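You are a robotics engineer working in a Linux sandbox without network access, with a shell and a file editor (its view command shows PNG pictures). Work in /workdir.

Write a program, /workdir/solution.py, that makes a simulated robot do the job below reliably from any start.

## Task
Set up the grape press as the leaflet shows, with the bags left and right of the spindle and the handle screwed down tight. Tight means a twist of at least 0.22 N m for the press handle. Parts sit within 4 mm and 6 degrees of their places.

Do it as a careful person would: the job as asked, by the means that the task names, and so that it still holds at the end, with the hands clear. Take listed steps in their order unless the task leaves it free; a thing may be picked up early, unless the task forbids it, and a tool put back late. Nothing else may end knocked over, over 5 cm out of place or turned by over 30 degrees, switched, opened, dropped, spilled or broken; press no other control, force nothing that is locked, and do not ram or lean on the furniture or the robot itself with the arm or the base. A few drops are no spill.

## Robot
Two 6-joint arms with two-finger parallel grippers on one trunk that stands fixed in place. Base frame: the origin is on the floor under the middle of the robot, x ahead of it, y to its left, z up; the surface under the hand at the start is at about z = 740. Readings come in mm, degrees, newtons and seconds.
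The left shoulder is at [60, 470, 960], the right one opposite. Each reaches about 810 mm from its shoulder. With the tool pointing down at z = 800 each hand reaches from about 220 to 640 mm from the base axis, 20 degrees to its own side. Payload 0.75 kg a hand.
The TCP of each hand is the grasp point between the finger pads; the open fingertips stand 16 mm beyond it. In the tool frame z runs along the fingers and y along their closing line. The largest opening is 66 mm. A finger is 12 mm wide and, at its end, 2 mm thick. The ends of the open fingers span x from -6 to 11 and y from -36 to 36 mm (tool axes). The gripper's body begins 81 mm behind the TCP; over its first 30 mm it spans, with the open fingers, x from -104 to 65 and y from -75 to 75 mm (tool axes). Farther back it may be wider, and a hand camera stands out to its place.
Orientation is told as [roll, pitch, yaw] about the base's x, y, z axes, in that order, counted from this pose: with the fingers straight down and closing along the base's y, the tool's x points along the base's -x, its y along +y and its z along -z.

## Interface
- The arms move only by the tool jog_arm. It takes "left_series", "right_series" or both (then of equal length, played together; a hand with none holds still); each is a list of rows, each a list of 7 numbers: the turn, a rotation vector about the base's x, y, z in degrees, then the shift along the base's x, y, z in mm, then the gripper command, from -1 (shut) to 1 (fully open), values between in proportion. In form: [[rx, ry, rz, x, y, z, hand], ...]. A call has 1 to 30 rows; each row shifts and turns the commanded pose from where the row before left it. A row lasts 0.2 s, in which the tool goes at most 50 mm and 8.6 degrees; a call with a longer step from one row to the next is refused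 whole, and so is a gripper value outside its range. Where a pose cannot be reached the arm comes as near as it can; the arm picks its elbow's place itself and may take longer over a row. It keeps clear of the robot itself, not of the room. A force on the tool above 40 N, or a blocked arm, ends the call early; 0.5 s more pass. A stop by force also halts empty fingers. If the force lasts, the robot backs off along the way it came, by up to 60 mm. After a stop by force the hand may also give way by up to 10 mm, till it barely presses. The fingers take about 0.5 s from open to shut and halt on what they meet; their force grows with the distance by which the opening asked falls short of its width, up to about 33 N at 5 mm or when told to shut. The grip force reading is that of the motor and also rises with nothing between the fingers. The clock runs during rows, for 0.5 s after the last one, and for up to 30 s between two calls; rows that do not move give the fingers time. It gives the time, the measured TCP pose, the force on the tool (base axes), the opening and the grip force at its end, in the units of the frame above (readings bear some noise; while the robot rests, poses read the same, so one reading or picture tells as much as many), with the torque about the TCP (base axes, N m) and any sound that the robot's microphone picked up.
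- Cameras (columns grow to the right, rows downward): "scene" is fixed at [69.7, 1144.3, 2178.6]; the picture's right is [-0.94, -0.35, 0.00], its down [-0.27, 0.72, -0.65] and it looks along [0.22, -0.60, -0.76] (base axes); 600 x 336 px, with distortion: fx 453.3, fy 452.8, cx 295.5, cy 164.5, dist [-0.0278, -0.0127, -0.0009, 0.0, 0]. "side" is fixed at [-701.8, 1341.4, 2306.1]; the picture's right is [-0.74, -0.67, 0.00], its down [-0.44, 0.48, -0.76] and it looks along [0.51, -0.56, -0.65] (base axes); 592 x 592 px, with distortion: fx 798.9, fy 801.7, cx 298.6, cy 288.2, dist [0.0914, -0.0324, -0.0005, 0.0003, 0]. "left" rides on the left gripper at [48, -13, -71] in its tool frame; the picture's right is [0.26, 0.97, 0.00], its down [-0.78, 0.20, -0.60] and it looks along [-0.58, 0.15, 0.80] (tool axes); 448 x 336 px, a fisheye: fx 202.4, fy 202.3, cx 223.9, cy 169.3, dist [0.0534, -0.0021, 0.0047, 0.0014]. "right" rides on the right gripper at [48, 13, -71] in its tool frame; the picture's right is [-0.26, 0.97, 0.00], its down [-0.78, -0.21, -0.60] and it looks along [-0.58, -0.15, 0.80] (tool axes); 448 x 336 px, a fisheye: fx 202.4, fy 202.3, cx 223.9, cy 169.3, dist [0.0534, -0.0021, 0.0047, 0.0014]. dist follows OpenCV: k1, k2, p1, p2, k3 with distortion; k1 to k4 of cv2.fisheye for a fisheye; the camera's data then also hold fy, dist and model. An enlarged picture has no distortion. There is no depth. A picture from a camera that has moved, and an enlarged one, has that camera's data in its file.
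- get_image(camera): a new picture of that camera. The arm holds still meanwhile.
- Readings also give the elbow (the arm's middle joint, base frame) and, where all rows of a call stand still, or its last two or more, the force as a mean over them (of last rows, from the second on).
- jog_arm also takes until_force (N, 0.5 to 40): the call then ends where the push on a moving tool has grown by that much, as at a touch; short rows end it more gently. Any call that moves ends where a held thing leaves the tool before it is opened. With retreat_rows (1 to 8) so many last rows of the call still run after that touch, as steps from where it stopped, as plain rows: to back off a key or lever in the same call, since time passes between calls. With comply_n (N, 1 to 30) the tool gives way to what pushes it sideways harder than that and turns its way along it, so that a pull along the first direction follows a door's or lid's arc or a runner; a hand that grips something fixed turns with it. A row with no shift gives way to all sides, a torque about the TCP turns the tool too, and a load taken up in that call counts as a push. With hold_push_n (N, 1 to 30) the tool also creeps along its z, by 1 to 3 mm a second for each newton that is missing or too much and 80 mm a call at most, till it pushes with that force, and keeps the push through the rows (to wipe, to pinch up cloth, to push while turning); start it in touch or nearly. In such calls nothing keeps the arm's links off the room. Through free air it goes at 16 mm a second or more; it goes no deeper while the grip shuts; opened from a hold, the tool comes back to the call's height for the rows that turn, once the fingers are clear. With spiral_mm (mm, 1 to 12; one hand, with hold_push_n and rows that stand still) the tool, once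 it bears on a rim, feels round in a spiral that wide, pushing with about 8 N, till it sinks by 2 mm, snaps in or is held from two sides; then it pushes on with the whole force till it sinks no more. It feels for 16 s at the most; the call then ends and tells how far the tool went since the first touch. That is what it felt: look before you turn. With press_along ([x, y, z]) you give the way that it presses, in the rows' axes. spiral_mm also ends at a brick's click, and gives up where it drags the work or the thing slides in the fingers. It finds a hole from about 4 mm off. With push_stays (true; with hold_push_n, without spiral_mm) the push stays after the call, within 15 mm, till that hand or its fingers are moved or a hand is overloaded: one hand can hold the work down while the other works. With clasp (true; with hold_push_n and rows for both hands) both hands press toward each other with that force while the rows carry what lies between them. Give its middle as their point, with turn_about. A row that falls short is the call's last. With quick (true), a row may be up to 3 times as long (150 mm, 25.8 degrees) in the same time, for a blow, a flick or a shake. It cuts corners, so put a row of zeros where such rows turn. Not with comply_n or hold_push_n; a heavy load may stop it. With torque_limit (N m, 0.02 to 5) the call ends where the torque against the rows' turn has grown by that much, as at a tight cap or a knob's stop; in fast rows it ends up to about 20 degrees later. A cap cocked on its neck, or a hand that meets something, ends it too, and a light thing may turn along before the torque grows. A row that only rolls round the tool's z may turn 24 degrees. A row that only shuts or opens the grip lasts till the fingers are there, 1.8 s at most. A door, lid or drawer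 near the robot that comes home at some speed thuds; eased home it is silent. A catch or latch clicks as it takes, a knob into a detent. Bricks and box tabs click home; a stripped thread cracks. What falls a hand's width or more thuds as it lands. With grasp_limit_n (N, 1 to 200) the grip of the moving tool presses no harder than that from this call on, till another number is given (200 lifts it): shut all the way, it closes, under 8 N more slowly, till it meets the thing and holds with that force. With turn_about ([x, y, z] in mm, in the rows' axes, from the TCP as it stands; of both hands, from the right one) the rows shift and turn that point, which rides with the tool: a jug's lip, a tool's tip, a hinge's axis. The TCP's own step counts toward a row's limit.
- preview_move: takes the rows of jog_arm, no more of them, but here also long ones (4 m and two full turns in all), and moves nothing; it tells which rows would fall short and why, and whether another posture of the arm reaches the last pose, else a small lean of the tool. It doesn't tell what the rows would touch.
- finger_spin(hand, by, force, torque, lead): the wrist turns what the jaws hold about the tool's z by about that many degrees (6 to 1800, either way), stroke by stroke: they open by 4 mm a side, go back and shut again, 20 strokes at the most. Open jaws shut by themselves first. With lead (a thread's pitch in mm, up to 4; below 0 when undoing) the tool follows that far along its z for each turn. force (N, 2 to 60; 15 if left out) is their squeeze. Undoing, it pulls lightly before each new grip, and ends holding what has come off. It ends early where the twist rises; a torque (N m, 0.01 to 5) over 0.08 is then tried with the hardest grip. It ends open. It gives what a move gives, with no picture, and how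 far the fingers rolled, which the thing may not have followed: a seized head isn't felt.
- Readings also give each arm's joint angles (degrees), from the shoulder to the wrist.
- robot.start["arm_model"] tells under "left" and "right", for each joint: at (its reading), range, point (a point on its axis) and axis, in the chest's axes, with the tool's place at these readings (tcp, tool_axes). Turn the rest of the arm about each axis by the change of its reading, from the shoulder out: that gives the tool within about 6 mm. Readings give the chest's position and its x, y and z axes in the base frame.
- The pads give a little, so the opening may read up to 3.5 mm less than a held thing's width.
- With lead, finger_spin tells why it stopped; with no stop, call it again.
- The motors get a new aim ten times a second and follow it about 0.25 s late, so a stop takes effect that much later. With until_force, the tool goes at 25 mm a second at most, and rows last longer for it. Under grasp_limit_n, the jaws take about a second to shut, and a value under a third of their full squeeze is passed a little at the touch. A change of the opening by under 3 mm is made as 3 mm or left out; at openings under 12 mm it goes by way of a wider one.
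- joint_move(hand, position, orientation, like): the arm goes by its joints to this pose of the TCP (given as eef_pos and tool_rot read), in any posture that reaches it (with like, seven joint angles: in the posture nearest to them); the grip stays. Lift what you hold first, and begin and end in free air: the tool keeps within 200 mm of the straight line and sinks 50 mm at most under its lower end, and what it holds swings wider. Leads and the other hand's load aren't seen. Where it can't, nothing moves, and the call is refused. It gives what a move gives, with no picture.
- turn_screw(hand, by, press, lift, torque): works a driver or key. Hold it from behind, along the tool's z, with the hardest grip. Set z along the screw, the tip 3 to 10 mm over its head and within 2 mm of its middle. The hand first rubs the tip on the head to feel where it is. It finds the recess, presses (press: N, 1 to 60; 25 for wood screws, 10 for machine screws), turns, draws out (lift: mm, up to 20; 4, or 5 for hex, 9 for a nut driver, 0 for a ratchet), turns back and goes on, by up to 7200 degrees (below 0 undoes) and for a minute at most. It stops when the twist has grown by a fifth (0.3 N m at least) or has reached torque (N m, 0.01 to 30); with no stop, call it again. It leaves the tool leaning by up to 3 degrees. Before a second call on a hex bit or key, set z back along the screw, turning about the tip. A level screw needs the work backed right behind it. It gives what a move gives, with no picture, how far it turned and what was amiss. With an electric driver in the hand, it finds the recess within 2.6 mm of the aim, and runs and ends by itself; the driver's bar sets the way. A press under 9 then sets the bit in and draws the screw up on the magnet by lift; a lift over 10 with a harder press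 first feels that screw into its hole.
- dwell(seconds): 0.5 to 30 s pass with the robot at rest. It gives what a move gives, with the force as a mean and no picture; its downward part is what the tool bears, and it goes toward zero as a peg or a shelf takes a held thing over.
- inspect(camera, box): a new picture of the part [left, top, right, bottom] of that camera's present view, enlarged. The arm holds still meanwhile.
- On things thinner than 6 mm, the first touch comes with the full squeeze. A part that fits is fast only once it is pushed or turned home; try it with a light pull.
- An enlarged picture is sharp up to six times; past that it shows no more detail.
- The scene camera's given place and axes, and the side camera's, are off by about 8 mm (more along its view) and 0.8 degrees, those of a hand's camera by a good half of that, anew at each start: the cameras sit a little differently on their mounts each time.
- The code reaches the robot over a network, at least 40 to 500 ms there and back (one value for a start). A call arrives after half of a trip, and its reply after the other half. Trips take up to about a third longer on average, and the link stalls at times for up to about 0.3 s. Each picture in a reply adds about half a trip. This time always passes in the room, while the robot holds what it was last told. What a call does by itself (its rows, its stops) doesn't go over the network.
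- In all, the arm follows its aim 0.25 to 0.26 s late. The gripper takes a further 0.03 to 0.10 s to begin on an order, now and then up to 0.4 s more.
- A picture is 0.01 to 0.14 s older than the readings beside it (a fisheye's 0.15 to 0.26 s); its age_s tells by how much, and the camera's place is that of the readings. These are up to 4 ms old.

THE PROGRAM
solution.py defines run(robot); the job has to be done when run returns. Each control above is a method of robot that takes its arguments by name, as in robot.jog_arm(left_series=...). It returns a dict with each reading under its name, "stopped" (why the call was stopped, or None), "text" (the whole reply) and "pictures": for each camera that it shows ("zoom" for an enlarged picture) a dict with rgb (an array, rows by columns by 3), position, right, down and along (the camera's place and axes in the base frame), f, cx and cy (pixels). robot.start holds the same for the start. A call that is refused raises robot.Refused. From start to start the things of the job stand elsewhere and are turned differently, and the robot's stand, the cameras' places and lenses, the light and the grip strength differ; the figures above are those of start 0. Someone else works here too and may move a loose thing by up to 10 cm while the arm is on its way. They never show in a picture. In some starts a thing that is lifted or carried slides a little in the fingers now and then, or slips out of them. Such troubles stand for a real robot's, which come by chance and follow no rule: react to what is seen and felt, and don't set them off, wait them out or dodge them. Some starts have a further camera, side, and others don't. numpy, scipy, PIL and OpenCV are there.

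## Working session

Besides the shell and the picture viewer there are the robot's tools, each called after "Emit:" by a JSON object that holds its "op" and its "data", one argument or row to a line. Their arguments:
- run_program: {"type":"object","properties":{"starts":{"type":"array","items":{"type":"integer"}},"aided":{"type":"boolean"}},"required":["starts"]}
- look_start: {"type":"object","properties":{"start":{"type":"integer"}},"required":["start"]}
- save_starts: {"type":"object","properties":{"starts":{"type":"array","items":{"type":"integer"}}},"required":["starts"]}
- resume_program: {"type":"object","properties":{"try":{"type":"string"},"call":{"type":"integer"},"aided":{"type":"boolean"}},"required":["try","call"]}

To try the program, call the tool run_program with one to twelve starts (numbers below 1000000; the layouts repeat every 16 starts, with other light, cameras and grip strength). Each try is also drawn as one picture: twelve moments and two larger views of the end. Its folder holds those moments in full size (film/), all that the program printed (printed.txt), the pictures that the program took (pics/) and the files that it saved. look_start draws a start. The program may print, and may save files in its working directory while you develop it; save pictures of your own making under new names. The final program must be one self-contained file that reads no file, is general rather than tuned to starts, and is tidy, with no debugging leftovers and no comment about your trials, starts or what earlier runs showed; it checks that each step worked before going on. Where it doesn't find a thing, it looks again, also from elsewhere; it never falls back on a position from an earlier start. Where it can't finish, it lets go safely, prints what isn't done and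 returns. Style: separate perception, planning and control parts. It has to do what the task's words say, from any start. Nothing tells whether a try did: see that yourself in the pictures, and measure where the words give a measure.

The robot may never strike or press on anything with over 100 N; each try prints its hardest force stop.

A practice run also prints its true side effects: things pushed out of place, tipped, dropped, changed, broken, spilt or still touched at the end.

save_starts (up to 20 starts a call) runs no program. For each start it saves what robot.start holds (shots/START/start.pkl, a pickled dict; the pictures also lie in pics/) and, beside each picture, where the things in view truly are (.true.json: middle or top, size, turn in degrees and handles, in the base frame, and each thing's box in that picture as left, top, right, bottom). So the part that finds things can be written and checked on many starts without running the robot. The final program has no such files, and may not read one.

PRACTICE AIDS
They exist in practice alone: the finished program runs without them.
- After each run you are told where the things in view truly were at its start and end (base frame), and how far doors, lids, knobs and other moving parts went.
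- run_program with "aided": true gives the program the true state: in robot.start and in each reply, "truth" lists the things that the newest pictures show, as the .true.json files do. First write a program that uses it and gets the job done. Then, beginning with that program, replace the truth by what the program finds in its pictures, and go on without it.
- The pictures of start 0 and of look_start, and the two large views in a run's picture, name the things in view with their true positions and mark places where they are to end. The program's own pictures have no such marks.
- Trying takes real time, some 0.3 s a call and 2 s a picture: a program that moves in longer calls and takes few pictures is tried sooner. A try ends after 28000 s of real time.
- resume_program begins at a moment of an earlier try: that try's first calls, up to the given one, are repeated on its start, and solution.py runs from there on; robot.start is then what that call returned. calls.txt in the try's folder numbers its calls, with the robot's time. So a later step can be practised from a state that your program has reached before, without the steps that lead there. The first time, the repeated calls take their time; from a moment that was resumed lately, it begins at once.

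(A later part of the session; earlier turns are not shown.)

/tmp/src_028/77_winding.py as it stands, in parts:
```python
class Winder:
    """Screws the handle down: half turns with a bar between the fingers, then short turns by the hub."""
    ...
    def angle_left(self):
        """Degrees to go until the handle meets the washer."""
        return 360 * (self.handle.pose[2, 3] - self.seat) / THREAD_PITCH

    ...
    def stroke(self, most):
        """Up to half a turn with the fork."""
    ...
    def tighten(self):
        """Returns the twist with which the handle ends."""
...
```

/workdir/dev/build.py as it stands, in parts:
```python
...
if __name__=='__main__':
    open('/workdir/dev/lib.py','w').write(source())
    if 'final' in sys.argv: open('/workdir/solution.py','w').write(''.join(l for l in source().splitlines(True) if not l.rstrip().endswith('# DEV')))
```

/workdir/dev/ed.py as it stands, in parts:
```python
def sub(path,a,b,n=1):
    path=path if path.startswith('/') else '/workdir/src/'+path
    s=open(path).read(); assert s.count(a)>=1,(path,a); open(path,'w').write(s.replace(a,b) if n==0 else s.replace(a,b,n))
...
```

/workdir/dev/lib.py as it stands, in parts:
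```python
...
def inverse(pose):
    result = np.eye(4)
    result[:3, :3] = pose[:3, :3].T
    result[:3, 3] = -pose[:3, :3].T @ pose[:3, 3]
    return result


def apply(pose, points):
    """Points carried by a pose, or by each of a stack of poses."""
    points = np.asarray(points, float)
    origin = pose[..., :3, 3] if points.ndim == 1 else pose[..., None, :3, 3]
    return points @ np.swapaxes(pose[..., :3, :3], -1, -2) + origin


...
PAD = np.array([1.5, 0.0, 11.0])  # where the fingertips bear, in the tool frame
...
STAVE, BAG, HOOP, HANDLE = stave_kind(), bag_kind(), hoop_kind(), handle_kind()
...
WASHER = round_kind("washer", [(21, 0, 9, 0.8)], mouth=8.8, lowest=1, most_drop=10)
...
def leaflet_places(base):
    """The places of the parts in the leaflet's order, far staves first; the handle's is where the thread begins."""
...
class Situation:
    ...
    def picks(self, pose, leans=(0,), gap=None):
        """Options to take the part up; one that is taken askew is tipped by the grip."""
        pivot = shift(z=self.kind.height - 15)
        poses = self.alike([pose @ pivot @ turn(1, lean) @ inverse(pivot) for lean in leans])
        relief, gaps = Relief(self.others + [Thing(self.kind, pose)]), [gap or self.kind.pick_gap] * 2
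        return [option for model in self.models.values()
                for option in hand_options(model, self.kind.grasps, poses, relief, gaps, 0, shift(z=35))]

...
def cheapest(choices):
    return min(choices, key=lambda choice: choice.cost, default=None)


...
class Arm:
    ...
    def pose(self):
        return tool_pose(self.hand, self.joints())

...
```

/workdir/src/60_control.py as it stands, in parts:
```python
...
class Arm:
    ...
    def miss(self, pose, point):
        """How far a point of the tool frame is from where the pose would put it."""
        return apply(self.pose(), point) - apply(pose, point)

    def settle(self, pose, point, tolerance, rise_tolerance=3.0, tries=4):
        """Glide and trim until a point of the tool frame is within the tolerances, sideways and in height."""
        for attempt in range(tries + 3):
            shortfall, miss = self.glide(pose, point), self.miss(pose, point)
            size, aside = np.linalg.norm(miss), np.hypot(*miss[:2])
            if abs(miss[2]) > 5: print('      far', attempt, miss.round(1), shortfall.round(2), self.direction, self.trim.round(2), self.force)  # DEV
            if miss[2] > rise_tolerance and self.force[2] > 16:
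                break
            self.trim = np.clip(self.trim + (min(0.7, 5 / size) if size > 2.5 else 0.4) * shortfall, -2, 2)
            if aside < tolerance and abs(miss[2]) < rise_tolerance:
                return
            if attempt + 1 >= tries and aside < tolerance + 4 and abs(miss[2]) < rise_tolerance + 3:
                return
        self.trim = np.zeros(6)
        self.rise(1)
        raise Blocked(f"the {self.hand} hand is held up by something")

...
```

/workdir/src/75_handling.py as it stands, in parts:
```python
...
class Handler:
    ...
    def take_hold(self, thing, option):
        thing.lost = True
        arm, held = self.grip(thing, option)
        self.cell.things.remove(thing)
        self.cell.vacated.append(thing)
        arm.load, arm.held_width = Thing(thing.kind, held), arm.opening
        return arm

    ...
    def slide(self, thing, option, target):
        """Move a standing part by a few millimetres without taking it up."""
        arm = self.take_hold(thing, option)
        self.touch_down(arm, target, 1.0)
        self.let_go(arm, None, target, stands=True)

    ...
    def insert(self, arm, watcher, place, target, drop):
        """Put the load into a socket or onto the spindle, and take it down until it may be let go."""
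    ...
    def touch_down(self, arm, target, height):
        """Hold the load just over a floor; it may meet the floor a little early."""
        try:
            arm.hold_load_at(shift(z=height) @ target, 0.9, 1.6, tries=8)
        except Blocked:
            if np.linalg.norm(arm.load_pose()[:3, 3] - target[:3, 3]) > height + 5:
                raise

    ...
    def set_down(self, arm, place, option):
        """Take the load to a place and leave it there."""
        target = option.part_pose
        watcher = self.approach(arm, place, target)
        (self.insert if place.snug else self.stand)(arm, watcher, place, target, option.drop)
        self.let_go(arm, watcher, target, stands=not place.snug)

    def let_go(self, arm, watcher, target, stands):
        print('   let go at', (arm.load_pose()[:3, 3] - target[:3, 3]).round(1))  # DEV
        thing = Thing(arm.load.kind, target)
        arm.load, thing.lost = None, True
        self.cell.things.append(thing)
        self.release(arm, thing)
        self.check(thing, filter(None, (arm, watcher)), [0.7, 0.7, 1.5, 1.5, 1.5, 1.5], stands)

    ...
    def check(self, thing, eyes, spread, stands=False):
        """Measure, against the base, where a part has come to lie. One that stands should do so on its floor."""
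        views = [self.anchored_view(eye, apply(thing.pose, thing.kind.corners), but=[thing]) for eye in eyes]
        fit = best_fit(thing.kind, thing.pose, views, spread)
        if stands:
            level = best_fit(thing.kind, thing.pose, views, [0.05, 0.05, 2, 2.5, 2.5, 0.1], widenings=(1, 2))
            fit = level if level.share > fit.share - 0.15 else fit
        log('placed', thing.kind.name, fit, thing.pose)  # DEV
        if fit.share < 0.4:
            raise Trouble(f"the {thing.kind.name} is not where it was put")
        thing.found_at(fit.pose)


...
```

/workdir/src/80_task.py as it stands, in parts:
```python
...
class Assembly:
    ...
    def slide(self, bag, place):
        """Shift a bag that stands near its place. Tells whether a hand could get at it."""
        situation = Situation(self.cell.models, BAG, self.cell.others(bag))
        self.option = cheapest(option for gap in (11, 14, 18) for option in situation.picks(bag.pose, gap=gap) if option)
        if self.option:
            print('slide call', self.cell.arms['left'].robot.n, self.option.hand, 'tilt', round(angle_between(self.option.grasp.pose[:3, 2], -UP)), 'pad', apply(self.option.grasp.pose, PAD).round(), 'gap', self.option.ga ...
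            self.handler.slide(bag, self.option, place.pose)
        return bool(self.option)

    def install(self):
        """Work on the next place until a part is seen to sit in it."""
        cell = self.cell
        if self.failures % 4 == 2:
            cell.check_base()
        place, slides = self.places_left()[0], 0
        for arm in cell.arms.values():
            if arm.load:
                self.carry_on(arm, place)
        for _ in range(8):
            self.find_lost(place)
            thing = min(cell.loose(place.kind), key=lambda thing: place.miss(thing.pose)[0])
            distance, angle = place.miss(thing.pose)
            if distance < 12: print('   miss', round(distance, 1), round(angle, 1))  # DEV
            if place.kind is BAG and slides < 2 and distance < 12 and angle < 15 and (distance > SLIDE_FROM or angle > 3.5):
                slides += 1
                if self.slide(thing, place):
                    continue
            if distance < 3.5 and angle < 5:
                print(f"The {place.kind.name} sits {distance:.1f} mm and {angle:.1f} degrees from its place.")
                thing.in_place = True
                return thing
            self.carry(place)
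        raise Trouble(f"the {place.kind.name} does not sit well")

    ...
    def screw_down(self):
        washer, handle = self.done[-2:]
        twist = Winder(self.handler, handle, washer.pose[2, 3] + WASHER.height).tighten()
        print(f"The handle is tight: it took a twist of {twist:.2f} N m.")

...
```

View /workdir/view/a.png

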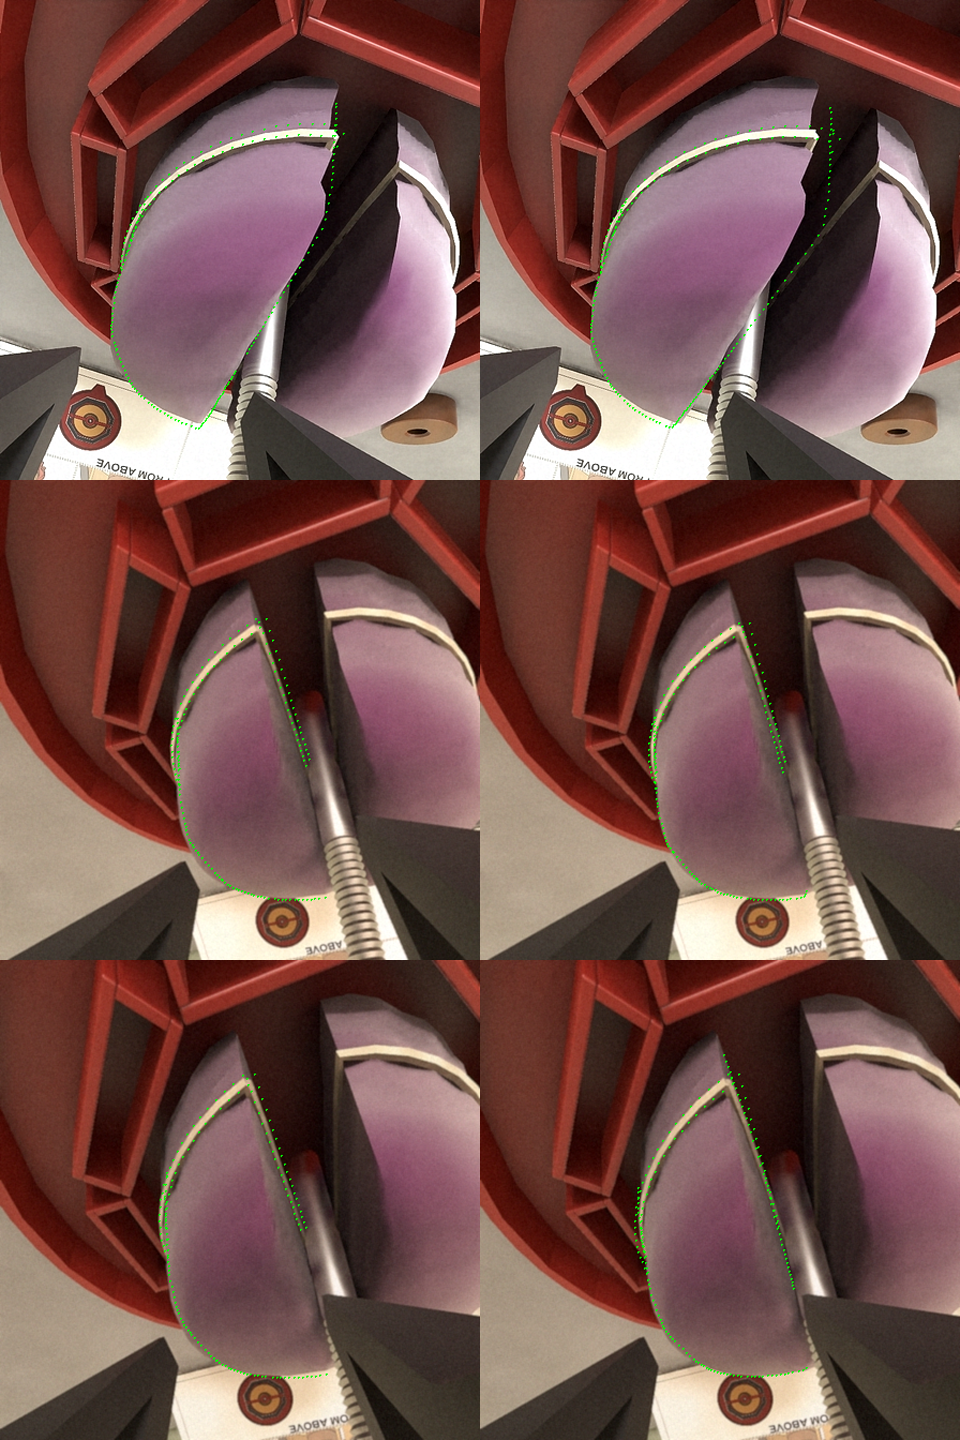

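```bash
cd /workdir; cat > /tmp/e2.py <<'EOF'
import sys; sys.path.insert(0,'/workdir/dev')
from ed import *
sub('75_handling.py','''        arm = self.take_hold(thing, option)
        self.touch_down(arm, target, 1.0)
''','''        correction = inverse(thing.pose) @ target
        arm = self.take_hold(thing, option)
        self.touch_down(arm, thing.pose @ correction, 1.0)
''')
sub('75_handling.py','''        self.let_go(arm, watcher, target, stands=not place.snug)
''','''        self.let_go(arm, watcher if place.snug else None, target, stands=not place.snug)
''')
sub('75_handling.py','[0.05, 0.05, 2, 2.5, 2.5, 0.1], widenings=(1, 2))','[0.05, 0.05, 3, 2.5, 2.5, 0.1], widenings=(1, 1, 2))')
sub('60_control.py','''            if aside < tolerance and abs(miss[2]) < rise_tolerance:''','''            if aside < tolerance + 0.08 * attempt and abs(miss[2]) < rise_tolerance:''')
sub('80_task.py','''        self.option = cheapest(option for gap in (11, 14, 18) for option in situation.picks(bag.pose, gap=gap) if option)
''','''        options = [option for gap in (11, 14, 18) for option in situation.picks(bag.pose, gap=gap) if option]
        self.option = cheapest(option for option in options if apply(option.grasp.pose, PAD)[2] < BAG.height - 7)
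''')
sub('80_task.py','slides < 2 and','slides < 3 and')
sub('80_task.py','if distance < 3.5 and angle < 5:','if distance < 3.3 and angle < 4.5:')
EOF
python3 /tmp/e2.py; python3 dev/build.py; grep -n -B12 -A14 "STOPPED" runs/032_start62/log.txt | cut -c1-170 | head -70; grep -n -B10 -A8 "did not shut" runs/032_start61/log.txt | cut -c1-170; cat src/77_winding.py
```

```text
549-   anchor left share 0.87 n 106 d [0.5 0.2 0.1] [-0. -0. -0.] doubt [0.1 0.1 0.1 0.4 0.4 0.5]
550-   placed handle share 0.63 n 237 d [-0.2  0.   0.2] [-0.1  0.2  0.4] doubt [0.5 0.3 0.1 0.6 0.6 0.7]
551-   handle z 940.5 sweep -89 yaw 47
552-   anchor left share 0.86 n 107 d [ 0.1  0.4 -0.1] [-0. -0. -0.] doubt [0.1 0.1 0.1 0.4 0.4 0.5]
553-   placed handle share 0.62 n 235 d [ 0.  -0.1  0. ] [ 0.1 -0.   2.3] doubt [0.4 0.3 0.1 0.6 0.6 0.7]
554-   handle z 939.1 sweep -91 yaw -131
555-   anchor left share 0.89 n 109 d [0.3 0.1 0. ] [-0. -0. -0.] doubt [0.1 0.1 0.1 0.4 0.4 0.4]
556-   placed handle share 0.64 n 244 d [ 0.1 -0.   0.1] [ 0.1 -0.2  2.8] doubt [0.4 0.3 0.1 0.6 0.5 0.6]
557-   handle z 937.6 sweep -93 yaw 50
558-   anchor left share 0.99 n 89 d [ 0.7  0.7 -0.7] [ 0. -0.  0.] doubt [0.1 0.1 0.1 0.4 0.4 0.5]
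559-   placed handle share 0.55 n 172 d [-0.   0.   0.5] [-0.  -0.2 -0.7] doubt [0.4 0.2 0.1 0.6 0.5 0.7]
560-   handle z 937.0 sweep 39 yaw -82
561:   STOPPED 1445 stopped in row 8 (left hand): the force on the tool passed its limit at 40 N (the readings are from after the stop); the commanded pose is now the mea
562-Trouble: the left arm stopped: stopped in row 8 (left hand): the force on the tool passed its limit at 40 N (the readings are from after the stop); the commanded pose
563-   regain left 30 astray 4.1
564-   regain right 0 astray 5.3
565-   sync left [ 0.2  0.2 -0.  -0.6  0.4 -0.3]
566-   anchor left share 0.99 n 75 d [ 1.1  0.4 -0.4] [ 0.  -0.1 -0. ] doubt [0.1 0.1 0.1 0.4 0.4 0.6]
567-   placed handle share 0.52 n 120 d [ 0.1 -0.3 -0.4] [ -0.1   0.  -17.6] doubt [0.5 0.4 0.3 0.6 0.6 0.8]
568-twist right 50 50 call 1456
569-   sync right [-0.   0.  -0.   0.2  0.1 -1. ]
570-   close handle share 0.66 n 194 d [ 0.3  0.9 -1. ] [-0.1 -0.2 -2. ] doubt [0.2 0.2 0.1 0.3 0.1 0.2]
571-   close handle share 0.61 n 189 d [-0.5 -0.8  0.4] [ 0.  0. -0.] doubt [0.3 0.1 0.1 0.2 0.1 0.1]
572-      far 0 [0.5 1.1 9.4] [-0.03  0.    1.41  0.67 -0.95 -1.01] [ 1. -1.  1.  1. -1. -1.] [ 0.22 -0.21  0.11  0.02 -0.11  0.28] [10.3, 8.5, 1.4]
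573-   at grasp [-0.7  0.6  0.5]
574-   shut 32.0 for 34 [0.4 0.1 0.7]
575-    turned 8 got 7.4 [-0.03, 0.35, 0.48] [13.7, 11.1, -0.9] [-0.3 -0.5 -0.1]
468-    turned 24 got 24.6 [0.15, -0.22, 0.0] [8.3, -9.8, 0.4] [-0.6 -0.9  0.1]
469-    turned 32 got 32.9 [-0.03, -0.49, 0.08] [-10.7, 9.8, 0.4] [-0.9 -1.  -0.2]
470-    turned 40 got 40.7 [0.08, -0.38, 0.15] [-10.4, 8.7, -0.4] [-1.1 -1.2 -0.1]
471-    turned 48 got 48.6 [0.18, -0.31, 0.13] [-7.3, 6.1, 1.0] [-1.3 -1.4 -0.2]
472-    turned 50 got 50.7 [0.04, -0.32, 0.17] [-11.9, 10.0, -0.5] [-1.5 -1.3 -0.2]
473-twist right 35 70 call 1246
474-   close handle share 0.80 n 259 d [-2.3  2.8 -0.1] [ 0.  -0.3 -0.7] doubt [0.3 0.2 0.1 0.2 0.1 0.2]
475-   close handle share 0.66 n 212 d [-0.   0.4 -0.2] [-0.  -0.  -0.6] doubt [0.3 0.2 0.1 0.3 0.1 0.2]
476-   at grasp [ 0.8 -0.3 -2.3]
477-   shut 39.1 for 34 [-0.7 -0.7 -3.4]
478:Trouble: the fingers did not shut on the handle.
479-   regain left 0 astray 1.1
480-   regain right 30 astray 1.9
481-twist right 35 70 call 1267
482-   sync right [ 0.1  0.3  0.  -1.   0.1 -0.3]
483-   close handle share 0.74 n 239 d [ 0.4 -0.   0.5] [ 0.2 -0.2  0.6] doubt [0.3 0.2 0.1 0.2 0.1 0.2]
484-   close handle share 0.65 n 211 d [ 0.1  0.2 -0.5] [ 0.  -0.1 -0.5] doubt [0.3 0.2 0.1 0.3 0.1 0.2]
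485-   at grasp [-0.5 -0.8  0.3]
486-   shut 32.0 for 34 [-0.1 -0.8  0.4]


class Winder:
    """Screws the handle down: half turns with a bar between the fingers, then short turns by the hub."""
    STRIDE, BACK = 7.0, 46.0  # degrees per row, and how far the fingers draw back between strokes
    TIGHT = 0.45  # N m as read, which includes up to 0.15 N m of the wrist's friction

    def __init__(self, handler, handle, seat):
        self.handler, self.cell, self.handle, self.seat = handler, handler.cell, handle, seat
        self.crank = Crank(self.cell.models, self.cell.base)
        self.arm = self.cell.arms[self.crank.hand]

    def screwed(self, angle):
        """The handle's pose after so many more degrees."""
        return shift(z=-THREAD_PITCH * angle / 360) @ self.handle.pose @ turn(2, -angle)

    def angle_left(self):
        """Degrees to go until the handle meets the washer."""
        return 360 * (self.handle.pose[2, 3] - self.seat) / THREAD_PITCH

    def fork(self, sweep, back=0.0):
        level = self.screwed(sweep - self.crank.handle_sweep(self.handle.pose))[2, 3]
        return shift(z=0.25 * back) @ self.crank.tool(sweep, level, 0.85 * back)

    def sweeps(self, start, end):
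        return np.linspace(start, end, int(abs(end - start) / self.STRIDE) + 2)[1:]

    def stroke(self, most):
        """Up to half a turn with the fork."""
        arm, crank, start = self.arm, self.crank, self.crank.handle_sweep(self.handle.pose)
        arm.settle(self.fork(start, 25), crank.FORK, 2.0, tries=2)
        arm.glide(self.fork(start), crank.FORK)
        arm.trace([self.fork(sweep) for sweep in self.sweeps(start, min(crank.LAST, start + most + 8))])
        end = crank.sweep(arm.pose())
        expected = self.screwed(end - 8 - start)
        arm.trace([self.fork(end - 6, back) for back in (0, 0, 10, 22, 34, self.BACK)]
                  + [self.fork(sweep, self.BACK) for sweep in self.sweeps(end - 6, crank.handle_sweep(expected))])
        self.handle.pose = expected
        self.handler.check(self.handle, [arm], [0.7, 0.7, 8, 1, 1, 1.2])
        print('   handle z %.1f sweep %.0f yaw %.0f' % (self.handle.pose[2, 3], crank.handle_sweep(self.handle.pose), heading(self.handle.pose[:, 0])))  # DEV

    def run_down(self):
        """Crank until the handle is just over the washer."""
        arm, crank = self.arm, self.crank
        arm.open_to(crank.OPENING)
        later = [raised(arm, self.fork(sweep)) for sweep in self.sweeps(crank.FIRST, crank.LAST)]
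        self.cell.travel(arm, raised(arm, self.fork(crank.handle_sweep(self.handle.pose), self.BACK + 10)), later)
        self.handler.check(self.handle, [arm], [0.7, 0.7, 8, 1, 1, 1.2])
        for _ in range(12):
            if self.angle_left() < 70:
                return
            self.stroke(self.angle_left() - 20)
        raise Trouble("the handle does not go down")

    def twist(self):
        """Turn the handle a little by its hub, which leaves no side force on the press. Returns the twist it took."""
        option, angle = plan_twist(self.cell.models, self.handle, self.cell.others(self.handle))
        if option is None:
            raise GiveUp("no hand can take hold of the handle's hub")
        print('twist', option.hand, round(angle_between(option.grasp.pose[:3, 2], -UP)), angle, 'call', self.arm.robot.n)  # DEV
        arm, held = self.handler.grip(self.handle, option)
        grasp, turned, twist = inverse(self.handle.pose) @ arm.pose(), 0.0, 0.0
        while turned < angle and twist < self.TIGHT:
            turned = min(angle, turned + (8 if twist < 0.18 else 4))
            arm.trace([self.screwed(turned) @ grasp] * 3)
            twist = arm.moment[2]
            print('    turned %.0f got %.1f' % (turned, -rotation_vector(arm.pose() @ inverse(self.handle.pose @ grasp))[2]), arm.moment, arm.force, arm.miss(self.screwed(turned) @ grasp, PAD).round(1))  # DEV
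        turned = -rotation_vector(arm.pose() @ inverse(self.handle.pose @ grasp))[2]
        arm.trace([self.screwed(turned) @ grasp])
        self.handle.pose = self.screwed(turned)
        self.handler.release(arm, self.handle)
        return twist

    def tighten(self):
        """Returns the twist with which the handle ends."""
        if self.angle_left() > 70:
            self.run_down()
        for _ in range(14):
            twist = self.twist()
            if twist >= self.TIGHT:
                return twist
        raise Trouble("the handle does not get tight")
```

```bash
cd /workdir; for d in runs/032_start* runs/028_start*; do if grep -q "handle is tight" $d/log.txt; then echo "$d: $(grep 'placed washer' $d/log.txt | tail -1 | sed 's/.* d //; s/doubt.*//') | $(grep 'handle z' $d/log.txt | awk '{printf "%s/%s ", $3,$5}') | $(grep -E '^twist|turned' $d/log.txt | awk '/^twist/{if(n)printf "%s ", l; n=1; l=0; next}{l=$4}END{print l}')"; fi; done
```

```text
runs/032_start49: [-1.1 -0.3 -0.3] [0.2 0.  0. ]  | 947.2/-92 945.6/-92 943.9/-94 942.3/-93 940.7/-92 939.2/-93 937.7/-91 937.6/17 936.6/-92  | 30.5 70.6 50.0 19.9
runs/032_start51: [ 0.3 -0.9 -0.5] [0. 0. 0.]  | 946.7/-93 945.0/-94 943.5/-94 942.0/-93 940.5/-94 939.0/-94 937.7/-94 937.3/20 936.8/-92  | 49.7 42.9
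runs/032_start55: [-0.9  0.5 -0.6] [ 0.  -0.  -0.3]  | 947.1/-92 945.4/-93 943.7/-94 942.1/-95 940.6/-93 938.9/-93 937.6/-92 937.7/22 937.1/-92 936.6/-37  | 69.0 22.2
runs/032_start56: [-0.2  0.5 -0.1] [-0.2 -0.   0.1]  | 947.4/-87 945.9/-88 944.4/-88 943.0/-87 941.5/-88 940.0/-89 938.5/-88 937.1/-94  | 70.7 50.0
runs/032_start58: [ 0.2  0.5 -0.9] [0.1 0.1 0.1]  | 946.7/-90 945.2/-91 943.7/-92 942.2/-91 940.7/-91 939.3/-91 937.9/-92 936.4/-92  | 49.9 69.9 45.8
runs/032_start61: [-0.4  0.5 -0.1] [-0.   0.2  0. ]  | 947.4/-92 945.9/-91 944.4/-92 942.9/-91 941.3/-94 939.8/-92 938.5/-92 938.1/71 937.4/-90  | 50.7 0 69.0 48.5 30.9
runs/032_start62: [-0.2  0.9 -0.7] [-0.1  0.1 -0. ]  | 947.9/-89 946.3/-91 945.0/-92 943.3/-92 941.9/-91 940.5/-89 939.1/-91 937.6/-93 937.0/39  | 7.4
runs/028_start33: [ 0.5 -0.1 -0.1] [0.1 0.1 0.1]  | 947.2/-93 945.2/-93 943.5/-93 942.1/-92 940.7/-92 939.2/-95 937.8/-93 937.9/-8 936.3/-93  | 30.6 71.0 49.5 15.5
runs/028_start36: [ 0.6  0.6 -0.8] [-0.2 -0.1  0. ]  | 946.8/-86 945.3/-91 943.7/-91 942.1/-92 940.4/-92 939.0/-93 937.5/-93 937.3/43 936.8/-88 936.6/-40  | 69.1 22.4
runs/028_start38: [-0.1 -0.1 -0.5] [0.1 0.2 0.1]  | 945.7/-94 944.3/-96 942.7/-93 941.3/-94 939.7/-94 938.2/-95 936.9/-98  | 50.3 69.6 30.3 50.3 30.0 27.2
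runs/028_start40: [-0.4  0.3 -0.5] [-0.1  0.1 -0.1]  | 947.3/-88 945.9/-88 943.9/-88 942.6/-89 941.2/-89 939.9/-88 938.4/-89 937.1/-88 936.5/-27  | 70.1 0 26.7
runs/028_start43: [-0.1  0.5 -0.3] [0.  0.1 0. ]  | 946.9/-93 945.3/-95 943.6/-93 942.1/-95 940.6/-94 939.1/-94 937.7/-93 937.2/1  | 0 0 50.6 50.3 23.7
```

```bash
cd /workdir; cat > /tmp/e3.py <<'EOF'
import sys; sys.path.insert(0,'/workdir/dev')
from ed import *
sub('80_task.py','''        washer, handle = self.done[-2:]
        twist = Winder(self.handler, handle, washer.pose[2, 3] + WASHER.height).tighten()
''','''        seat = leaflet_places(self.cell.base)[-2].pose[2, 3] + WASHER.height
        twist = Winder(self.handler, self.done[-1], seat).tighten()
''')
sub('77_winding.py','''            if self.angle_left() < 70:
                return
            self.stroke(self.angle_left() - 20)''','''            if self.angle_left() < self.BY_HUB:
                return
            self.stroke(self.angle_left() - self.BY_HUB / 2)''')
sub('77_winding.py','if self.angle_left() > 70:','if self.angle_left() > self.BY_HUB:')
sub('77_winding.py','''    TIGHT = 0.45''','''    BY_HUB = 80.0  # degrees before the seat from which on the handle is turned by its hub
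    TIGHT = 0.45''')
sub('77_winding.py','for _ in range(14):','for _ in range(20):')
EOF
python3 /tmp/e3.py; cat dev/build.py; python3 dev/build.py final; wc solution.py; grep -n "DEV\|print(\|log(" solution.py; python3 -c "
import solution"; sed -n 1,40p solution.py; cat src/45_detection.py
```

```text
import glob,sys
def source(): return ''.join(open(f).read() for f in sorted(glob.glob('/workdir/src/[0-9]*.py')))
if __name__=='__main__':
    open('/workdir/dev/lib.py','w').write(source())
    if 'final' in sys.argv: open('/workdir/solution.py','w').write(''.join(l for l in source().splitlines(True) if not l.rstrip().endswith('# DEV')))
  2200  12950 111197 solution.py
658:        red, green, blue = np.moveaxis(np.log((self.smooth + 4) / (np.median(colours, 0) + 4)), -1, 0)
1571:                print(f"Trouble: {reason}.")
2146:                print(f"The {place.kind.name} sits {distance:.1f} mm and {angle:.1f} degrees from its place.")
2165:        print(f"The handle is tight: it took a twist of {twist:.2f} N m.")
2192:        print("The press is set up.")
2195:        print(f"Not done: {reason}. Still to do: {', '.join(left + ['tightening the handle'])}.")
2200:        print(f"The arms are not put away: {reason}.")
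"""Sets up the grape press: bags, staves, hoop, board, spacers, washer, handle.

Units are millimetres and degrees, poses are 4x4 matrices in the robot's base frame.
The file has five parts: models, perception, planning, control and the task itself.
"""
import functools
import itertools

import cv2
import numpy as np
from scipy.spatial import ConvexHull
from scipy.spatial.transform import Rotation


# ======================================================================================
# Geometry
# ======================================================================================

UP = np.array([0.0, 0.0, 1.0])


def turn(axis, angle):
    """Rotation (or a stack of them) about coordinate axis 0, 1 or 2, as a pose."""
    angle = np.radians(angle)
    i, j = (axis + 1) % 3, (axis + 2) % 3
    pose = np.tile(np.eye(4), np.shape(angle) + (1, 1))
    pose[..., i, i] = pose[..., j, j] = np.cos(angle)
    pose[..., j, i] = np.sin(angle)
    pose[..., i, j] = -np.sin(angle)
    return pose


def shift(x=0.0, y=0.0, z=0.0):
    pose = np.eye(4)
    pose[:3, 3] = x, y, z
    return pose


def screw(step):
    """Pose from a rotation vector and a shift."""


def find_base(view):
    """Rough place of the base's middle: the big red disc. None if the view shows none."""
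    rgb = view.smooth + 6
    red = (rgb[..., 0] > 1.8 * rgb[..., 1]) & (rgb[..., 0] > 1.6 * rgb[..., 2]) & (rgb[..., 2] > 0.62 * rgb[..., 1])
    x, y = np.mgrid[250:800:4, -450:450:4]
    places = np.dstack([x, y, np.full(x.shape, TABLE_Z + 50)])
    radius = 4 * np.hypot(*np.mgrid[-32:33, -32:33])
    template = (radius < 104) - 0.5 * ((radius >= 112) & (radius < 128))
    match = cv2.filter2D(sample(red.astype(np.float32), view.project(places)), -1, template / (radius < 104).sum(),
                         borderType=cv2.BORDER_CONSTANT)
    return places.reshape(-1, 3)[match.argmax()] if match.max() > 0.4 else None


class Look:
    """A part's tint (see View.tints), how much that varies, and two heights between which it is a prism."""

    def __init__(self, tint, spread, levels):
        self.tint, self.spread, self.levels = np.float32(tint), np.float32(spread), levels

    def likeness(self, view):
        return np.clip(2 - np.linalg.norm((view.tints - self.tint) / self.spread, axis=-1), 0, 1)


LOOKS = {FULL_RACK: Look((0.22, -0.40, -0.4), (0.14, 0.22, 1.2), (4, 20)),
         STAVE: Look((0.30, -0.50, -0.5), (0.11, 0.18, 1.2), (35, 105)),
         BAG: Look((0.34, 0.27, -0.7), (0.18, 0.16, 1.2), (10, 62)),
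         HOOP: Look((0.0, 0.0, -1.1), (0.12, 0.12, 0.42), (17, 21)),
         BOARD: Look((0.24, -0.38, 0.0), (0.10, 0.13, 1.0), (3, 11)),
         SPACER: Look((0.30, -0.23, -0.5), (0.10, 0.11, 1.0), (4, 21)),
         WASHER: Look((0.13, -0.66, 0.1), (0.14, 0.22, 1.2), (3, 8)),
         HANDLE: Look((0.68, -0.05, -0.7), (0.28, 0.15, 1.2), (16, 20))}
PLAN_CELL = 3.0


def plan_of(look, views, cells):
    """For each cell of the table, how much the column over it has this look; 0.3 where none sees it."""
    total, weight = np.full(cells.shape[:2], 0.003), np.full(cells.shape[:2], 0.01)
    for view in views:
        pixels = [view.project(cells + level * UP) for level in look.levels]
        seen = np.min([sample(view.clear, p) * view.frames(p) for p in pixels], 0) > 0.9
        likeness = look.likeness(view)
        total += seen * np.min([sample(likeness, p) for p in pixels], 0)
        weight += seen
    return (total / weight).astype(np.float32)


def footprint_template(kind, pose):
    """Weights that reward a plan for filling the part's footprint and for leaving its surround empty."""
    half = int((kind.radius + 18) / PLAN_CELL)
    mask = np.zeros((2 * half + 1,) * 2, np.uint8)
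    for solid in kind.solids:
        corners = apply(pose, solid.corners)[:, 1::-1] / PLAN_CELL + half
        cv2.fillConvexPoly(mask, cv2.convexHull(np.round(16 * corners).astype(np.int32)), 1, shift=4)
    surround = cv2.dilate(mask, cv2.getStructuringElement(cv2.MORPH_ELLIPSE, (9, 9))) - mask
    return (mask / mask.sum() - 0.7 * (surround / surround.sum())).astype(np.float32)


def spot(kind, views, low, high, count=1):
    """Up to count parts of a kind that stand on the table within a rectangle, as fits, best first."""
    x, y = np.mgrid[low[0]:high[0]:PLAN_CELL, low[1]:high[1]:PLAN_CELL]
    cells = np.dstack([x, y, np.full(x.shape, TABLE_Z)])
    plan = plan_of(LOOKS[kind], views, cells)
    turns = turn(2, np.arange(0, 360 / kind.symmetry, 15 if kind.round else 7.5))
    scores = np.array([cv2.filter2D(plan, -1, footprint_template(kind, pose), borderType=cv2.BORDER_CONSTANT)
                       for pose in turns])
    found = []
    while len(found) < count and scores.max() > 0.3:
        which, i, j = np.unravel_index(scores.argmax(), scores.shape)
        fit = fit_pose(kind, shift(*cells[i, j]) @ turns[which], views, [0.01, 0.01, 6, 4, 4, 0.01])
        fit.score = scores.max()  # DEV
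        scores[:, np.hypot(x - x[i, j], y - y[i, j]) < max(45, 0.9 * kind.radius)] = 0
        if fit.share > 0.3:
            found.append(fit)
    return found


class Sighting:
    """The base as one hand's camera saw it at known joint readings."""

    def __init__(self, hand, readings, view, fit):
        self.hand, self.readings = hand, readings
        self.seen = inverse(view.pose) @ fit.pose @ shift(z=SOCKET_TOP)
        self.doubt = np.hypot(fit.doubt, [0.07] * 3 + [0.4] * 3)


def calibrate(models, base, sightings):
    """The arm models and the base's pose that explain the sightings best."""
    def unpack(x):
        fitted = {hand: ArmModel(hand, models[hand].nominal_mount, x[18 * i:18 * i + 18] * ArmModel.SPREAD)
                  for i, hand in enumerate(HANDS)}
        return fitted, shift(x[36], x[37], TABLE_Z) @ turn(2, x[38])

    def residuals(x):
        fitted, pose = unpack(x)
        rows = []
        for hand, model in fitted.items():
            own = [sighting for sighting in sightings if sighting.hand == hand]
            if own:
                cameras = model.camera(model.true_joints(np.array([sighting.readings for sighting in own])))
                miss = inverse(pose @ shift(z=SOCKET_TOP)) @ cameras @ np.array([sighting.seen for sighting in own])
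                rows.append(np.c_[rotation_vector(miss), miss[:, :3, 3]] / [sighting.doubt for sighting in own])
        return np.r_[np.vstack(rows).ravel(), x[:36], x[38] / 3]

    x = np.r_[np.concatenate([models[hand].errors / ArmModel.SPREAD for hand in HANDS]), base[:2, 3], heading(base[:, 0])]
    x = robust_fit(residuals, x, 6 * len(sightings), scale=30, iterations=2)
    x = robust_fit(residuals, x, 6 * len(sightings), scale=3, iterations=2)
    return unpack(x)
```

Emit:
{"op": "run_program", "data": {
  "starts": [80,81,82,83,84,85,86,87,88,89,90,91]
}}

```text
start 80: the program ran to its end; ended at 1989 s after 1387 calls; force stops 0; side effects: none; picture: runs/036_start80/film.png
truly, at the start (base frame, mm): oak stave middle [365.0, 394.0, 803.0], turned -98.0 degrees; oak stave middle [359.0, 350.0, 803.0], turned -98.0 degrees; oak stave middle [353.0, 307.0, 803.0], turned -98.0 degrees; oak stave middle [346.0, 263.0, 803.0], turned -98.0 degrees; oak stave middle [444.0, 383.0, 803.0], turned -98.0 degrees; oak stave middle [438.0, 339.0, 803.0], turned -98.0 degrees; oak stave middle [432.0, 295.0, 803.0], turned -98.0 degrees; oak stave middle [426.0, 252.0, 803.0], turned -98.0 degrees; iron hoop middle [693.0, -330.0, 751.0], turned 89.0 degrees; grape bag middle [441.0, -168.0, 775.0], turned -67.0 degrees; grape bag middle [603.0, -175.0, 775.0], turned 83.0 degrees; pressing board middle [421.0, -392.0, 755.0], turned -180.0 degrees; spacer block middle [649.0, 244.0, 752.0], turned 40.0 degrees; spacer block middle [545.0, 233.0, 752.0], turned -142.0 degrees; thrust washer middle [612.0, 401.0, 744.0], turned -2.0 degrees; press handle middle [329.0, -53.0, 753.0], turned -107.0 degrees
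truly, at the end (base frame, mm): oak stave middle [577.0, 50.0, 837.0], turned 0.0 degrees; oak stave middle [443.0, 50.0, 837.0], turned 0.0 degrees; oak stave middle [510.0, 117.0, 837.0], turned 90.0 degrees; oak stave middle [511.0, -16.0, 837.0], turned 90.0 degrees; oak stave middle [463.0, 97.0, 837.0], turned 135.0 degrees; oak stave middle [463.0, 2.0, 837.0], turned -135.0 degrees; oak stave middle [557.0, 97.0, 837.0], turned -135.0 degrees; oak stave middle [557.0, 3.0, 837.0], turned -45.0 degrees; iron hoop middle [510.0, 50.0, 886.0], turned 135.0 degrees; grape bag middle [510.0, 79.0, 815.0], turned 88.0 degrees; grape bag middle [510.0, 21.0, 815.0], turned -90.0 degrees; pressing board middle [509.0, 49.0, 865.0], turned 119.0 degrees; spacer block middle [509.0, 51.0, 916.0], turned -7.0 degrees; spacer block middle [509.0, 51.0, 892.0], turned -98.0 degrees; thrust washer middle [509.0, 51.0, 932.0], turned 10.0 degrees; press handle middle [510.0, 50.0, 950.0], turned -70.0 degrees
The bag sits 1.9 mm and 1.6 degrees from its place.
The bag sits 1.6 mm and 0.5 degrees from its place.
The stave sits 0.8 mm and 0.2 degrees from its place.
The stave sits 0.5 mm and 0.1 degrees from its place.
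The stave sits 0.3 mm and 0.2 degrees from its place.
The stave sits 0.8 mm and 0.2 degrees from its place.
The stave sits 0.9 mm and 0.2 degrees from its place.
The stave sits 0.5 mm and 0.2 degrees from its place.
The stave sits 0.4 mm and 0.2 degrees from its place.
The stave sits 0.5 mm and 0.2 degrees from its place.
The hoop sits 1.8 mm and 0.4 degrees from its place.
The board sits 0.9 mm and 0.1 degrees from its place.
The spacer sits 1.0 mm and 0.1 degrees from its place.
The spacer sits 1.2 mm and 0.1 degrees from its place.
The washer sits 0.9 mm and 0.1 degrees from its place.
The handle sits 1.0 mm and 0.4 degrees from its place.
The handle is tight: it took a twist of 0.45 N m.
The press is set up.

start 81: the program ran to its end; ended at 2671 s after 1594 calls; force stops 0; side effects: none; picture: runs/036_start81/film.png
truly, at the start (base frame, mm): oak stave middle [392.0, 286.0, 803.0], turned -92.0 degrees; oak stave middle [390.0, 242.0, 803.0], turned -92.0 degrees; oak stave middle [389.0, 198.0, 803.0], turned -92.0 degrees; oak stave middle [387.0, 154.0, 803.0], turned -92.0 degrees; oak stave middle [471.0, 283.0, 803.0], turned -92.0 degrees; oak stave middle [470.0, 239.0, 803.0], turned -92.0 degrees; oak stave middle [469.0, 195.0, 803.0], turned -92.0 degrees; oak stave middle [467.0, 151.0, 803.0], turned -92.0 degrees; iron hoop middle [725.0, -402.0, 751.0], turned 172.0 degrees; grape bag middle [354.0, -190.0, 775.0], turned -178.0 degrees; grape bag middle [598.0, -249.0, 775.0], turned 102.0 degrees; pressing board middle [514.0, -387.0, 755.0], turned 119.0 degrees; spacer block middle [637.0, 177.0, 752.0], turned 138.0 degrees; spacer block middle [600.0, 324.0, 752.0], turned -142.0 degrees; thrust washer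 middle [403.0, 398.0, 744.0], turned 90.0 degrees; press handle middle [368.0, 7.0, 753.0], turned -105.0 degrees
truly, at the end (base frame, mm): oak stave middle [561.0, 17.0, 837.0], turned 90.0 degrees; oak stave middle [513.0, -3.0, 837.0], turned 135.0 degrees; oak stave middle [608.0, -3.0, 837.0], turned -135.0 degrees; oak stave middle [627.0, -50.0, 838.0], turned -180.0 degrees; oak stave middle [493.0, -50.0, 837.0], turned -180.0 degrees; oak stave middle [513.0, -97.0, 837.0], turned -135.0 degrees; oak stave middle [561.0, -116.0, 838.0], turned 90.0 degrees; oak stave middle [608.0, -97.0, 837.0], turned 135.0 degrees; iron hoop middle [559.0, -50.0, 886.0], turned -180.0 degrees; grape bag middle [562.0, -19.0, 815.0], turned 87.0 degrees; grape bag middle [561.0, -79.0, 815.0], turned -91.0 degrees; pressing board middle [560.0, -51.0, 865.0], turned 90.0 degrees; spacer block middle [560.0, -49.0, 916.0], turned 106.0 degrees; spacer block middle [560.0, -49.0, 892.0], turned -128.0 degrees; thrust washer middle [561.0, -50.0, 932.0], turned 133.0 degrees; press handle middle [560.0, -50.0, 950.0], turned 172.0 degrees
The bag sits 1.3 mm and 2.8 degrees from its place.
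Trouble: the bag is not where it was.
The bag sits 1.0 mm and 0.6 degrees from its place.
Trouble: the right hand is held up by something.
The stave sits 0.7 mm and 0.1 degrees from its place.
The stave sits 0.6 mm and 0.1 degrees from its place.
The stave sits 0.7 mm and 0.2 degrees from its place.
The stave sits 0.5 mm and 0.1 degrees from its place.
The stave sits 0.6 mm and 0.3 degrees from its place.
The stave sits 0.8 mm and 0.2 degrees from its place.
The stave sits 0.4 mm and 0.2 degrees from its place.
The stave sits 0.5 mm and 0.3 degrees from its place.
Trouble: the right arm stopped in row 6 (right hand): the held thing left the tool; the commanded pose is now the measured one.
The hoop sits 2.6 mm and 0.4 degrees from its place.
The board sits 0.9 mm and 0.1 degrees from its place.
The spacer sits 0.9 mm and 0.1 degrees from its place.
The spacer sits 1.1 mm and 0.1 degrees from its place.
The washer sits 0.6 mm and 0.2 degrees from its place.
The handle sits 0.9 mm and 0.4 degrees from its place.
Trouble: the fingers did not shut on the handle.
The handle is tight: it took a twist of 0.49 N m.
The press is set up.

start 82: the program ran to its end; ended at 2316 s after 1378 calls; force stops 0; side effects: none; picture: runs/036_start82/film.png
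truly, at the start (base frame, mm): oak stave middle [365.0, 275.0, 803.0], turned -98.0 degrees; oak stave middle [359.0, 232.0, 803.0], turned -98.0 degrees; oak stave middle [353.0, 188.0, 803.0], turned -98.0 degrees; oak stave middle [348.0, 144.0, 803.0], turned -98.0 degrees; oak stave middle [445.0, 264.0, 803.0], turned -98.0 degrees; oak stave middle [439.0, 221.0, 803.0], turned -98.0 degrees; oak stave middle [433.0, 177.0, 803.0], turned -98.0 degrees; oak stave middle [427.0, 134.0, 803.0], turned -98.0 degrees; iron hoop middle [657.0, -430.0, 751.0], turned 70.0 degrees; grape bag middle [418.0, -217.0, 775.0], turned 78.0 degrees; grape bag middle [612.0, -249.0, 775.0], turned -57.0 degrees; pressing board middle [424.0, -408.0, 755.0], turned 94.0 degrees; spacer block middle [574.0, 308.0, 752.0], turned -57.0 degrees; spacer block middle [614.0, 202.0, 752.0], turned -167.0 degrees; thrust washer middle [689.0, 348.0, 744.0], turned -7.0 degrees; press handle middle [318.0, -135.0, 753.0], turned -93.0 degrees
truly, at the end (base frame, mm): oak stave middle [557.0, -98.0, 837.0], turned -45.0 degrees; oak stave middle [577.0, -51.0, 837.0], turned 0.0 degrees; oak stave middle [510.0, 17.0, 837.0], turned 90.0 degrees; oak stave middle [557.0, -3.0, 837.0], turned -135.0 degrees; oak stave middle [462.0, -3.0, 837.0], turned 135.0 degrees; oak stave middle [443.0, -50.0, 837.0], turned 0.0 degrees; oak stave middle [463.0, -97.0, 837.0], turned -135.0 degrees; oak stave middle [510.0, -116.0, 838.0], turned -90.0 degrees; iron hoop middle [510.0, -51.0, 886.0], turned 135.0 degrees; grape bag middle [510.0, -20.0, 815.0], turned 89.0 degrees; grape bag middle [511.0, -80.0, 815.0], turned -91.0 degrees; pressing board middle [509.0, -50.0, 865.0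], turned 32.0 degrees; spacer block middle [509.0, -50.0, 892.0], turned -41.0 degrees; spacer block middle [509.0, -50.0, 916.0], turned -152.0 degrees; thrust washer middle [510.0, -50.0, 932.0], turned -9.0 degrees; press handle middle [510.0, -50.0, 950.0], turned -10.0 degrees
The bag sits 0.3 mm and 0.3 degrees from its place.
The bag sits 1.5 mm and 0.7 degrees from its place.
The stave sits 1.0 mm and 0.2 degrees from its place.
The stave sits 0.7 mm and 0.2 degrees from its place.
The stave sits 0.9 mm and 0.2 degrees from its place.
The stave sits 1.0 mm and 0.4 degrees from its place.
The stave sits 0.4 mm and 0.2 degrees from its place.
The stave sits 0.6 mm and 0.3 degrees from its place.
Trouble: the left hand is held up by something.
The stave sits 0.6 mm and 0.1 degrees from its place.
The stave sits 0.9 mm and 0.2 degrees from its place.
The hoop sits 2.1 mm and 0.5 degrees from its place.
The board sits 1.1 mm and 0.2 degrees from its place.
The spacer sits 1.2 mm and 0.2 degrees from its place.
The spacer sits 1.2 mm and 0.2 degrees from its place.
The washer sits 1.1 mm and 0.1 degrees from its place.
The handle sits 1.3 mm and 0.3 degrees from its place.
The handle is tight: it took a twist of 0.47 N m.
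The press is set up.

start 83: the program ran to its end; ended at 1923 s after 1326 calls; force stops 0; side effects: none; picture: runs/036_start83/film.png
truly, at the start (base frame, mm): oak stave middle [449.0, 324.0, 803.0], turned -110.0 degrees; oak stave middle [434.0, 283.0, 803.0], turned -110.0 degrees; oak stave middle [419.0, 242.0, 803.0], turned -110.0 degrees; oak stave middle [404.0, 200.0, 803.0], turned -110.0 degrees; oak stave middle [524.0, 297.0, 803.0], turned -110.0 degrees; oak stave middle [509.0, 256.0, 803.0], turned -110.0 degrees; oak stave middle [495.0, 215.0, 803.0], turned -110.0 degrees; oak stave middle [480.0, 173.0, 803.0], turned -110.0 degrees; iron hoop middle [613.0, -365.0, 751.0], turned 67.0 degrees; grape bag middle [407.0, -260.0, 775.0], turned 139.0 degrees; grape bag middle [617.0, -200.0, 775.0], turned -102.0 degrees; pressing board middle [419.0, -460.0, 755.0], turned 103.0 degrees; spacer block middle [636.0, 239.0, 752.0], turned -120.0 degrees; spacer block middle [426.0, 465.0, 752.0], turned -48.0 degrees; thrust washer middle [645.0, 379.0, 744.0], turned 27.0 degrees; press handle middle [375.0, -54.0, 753.0], turned 84.0 degrees
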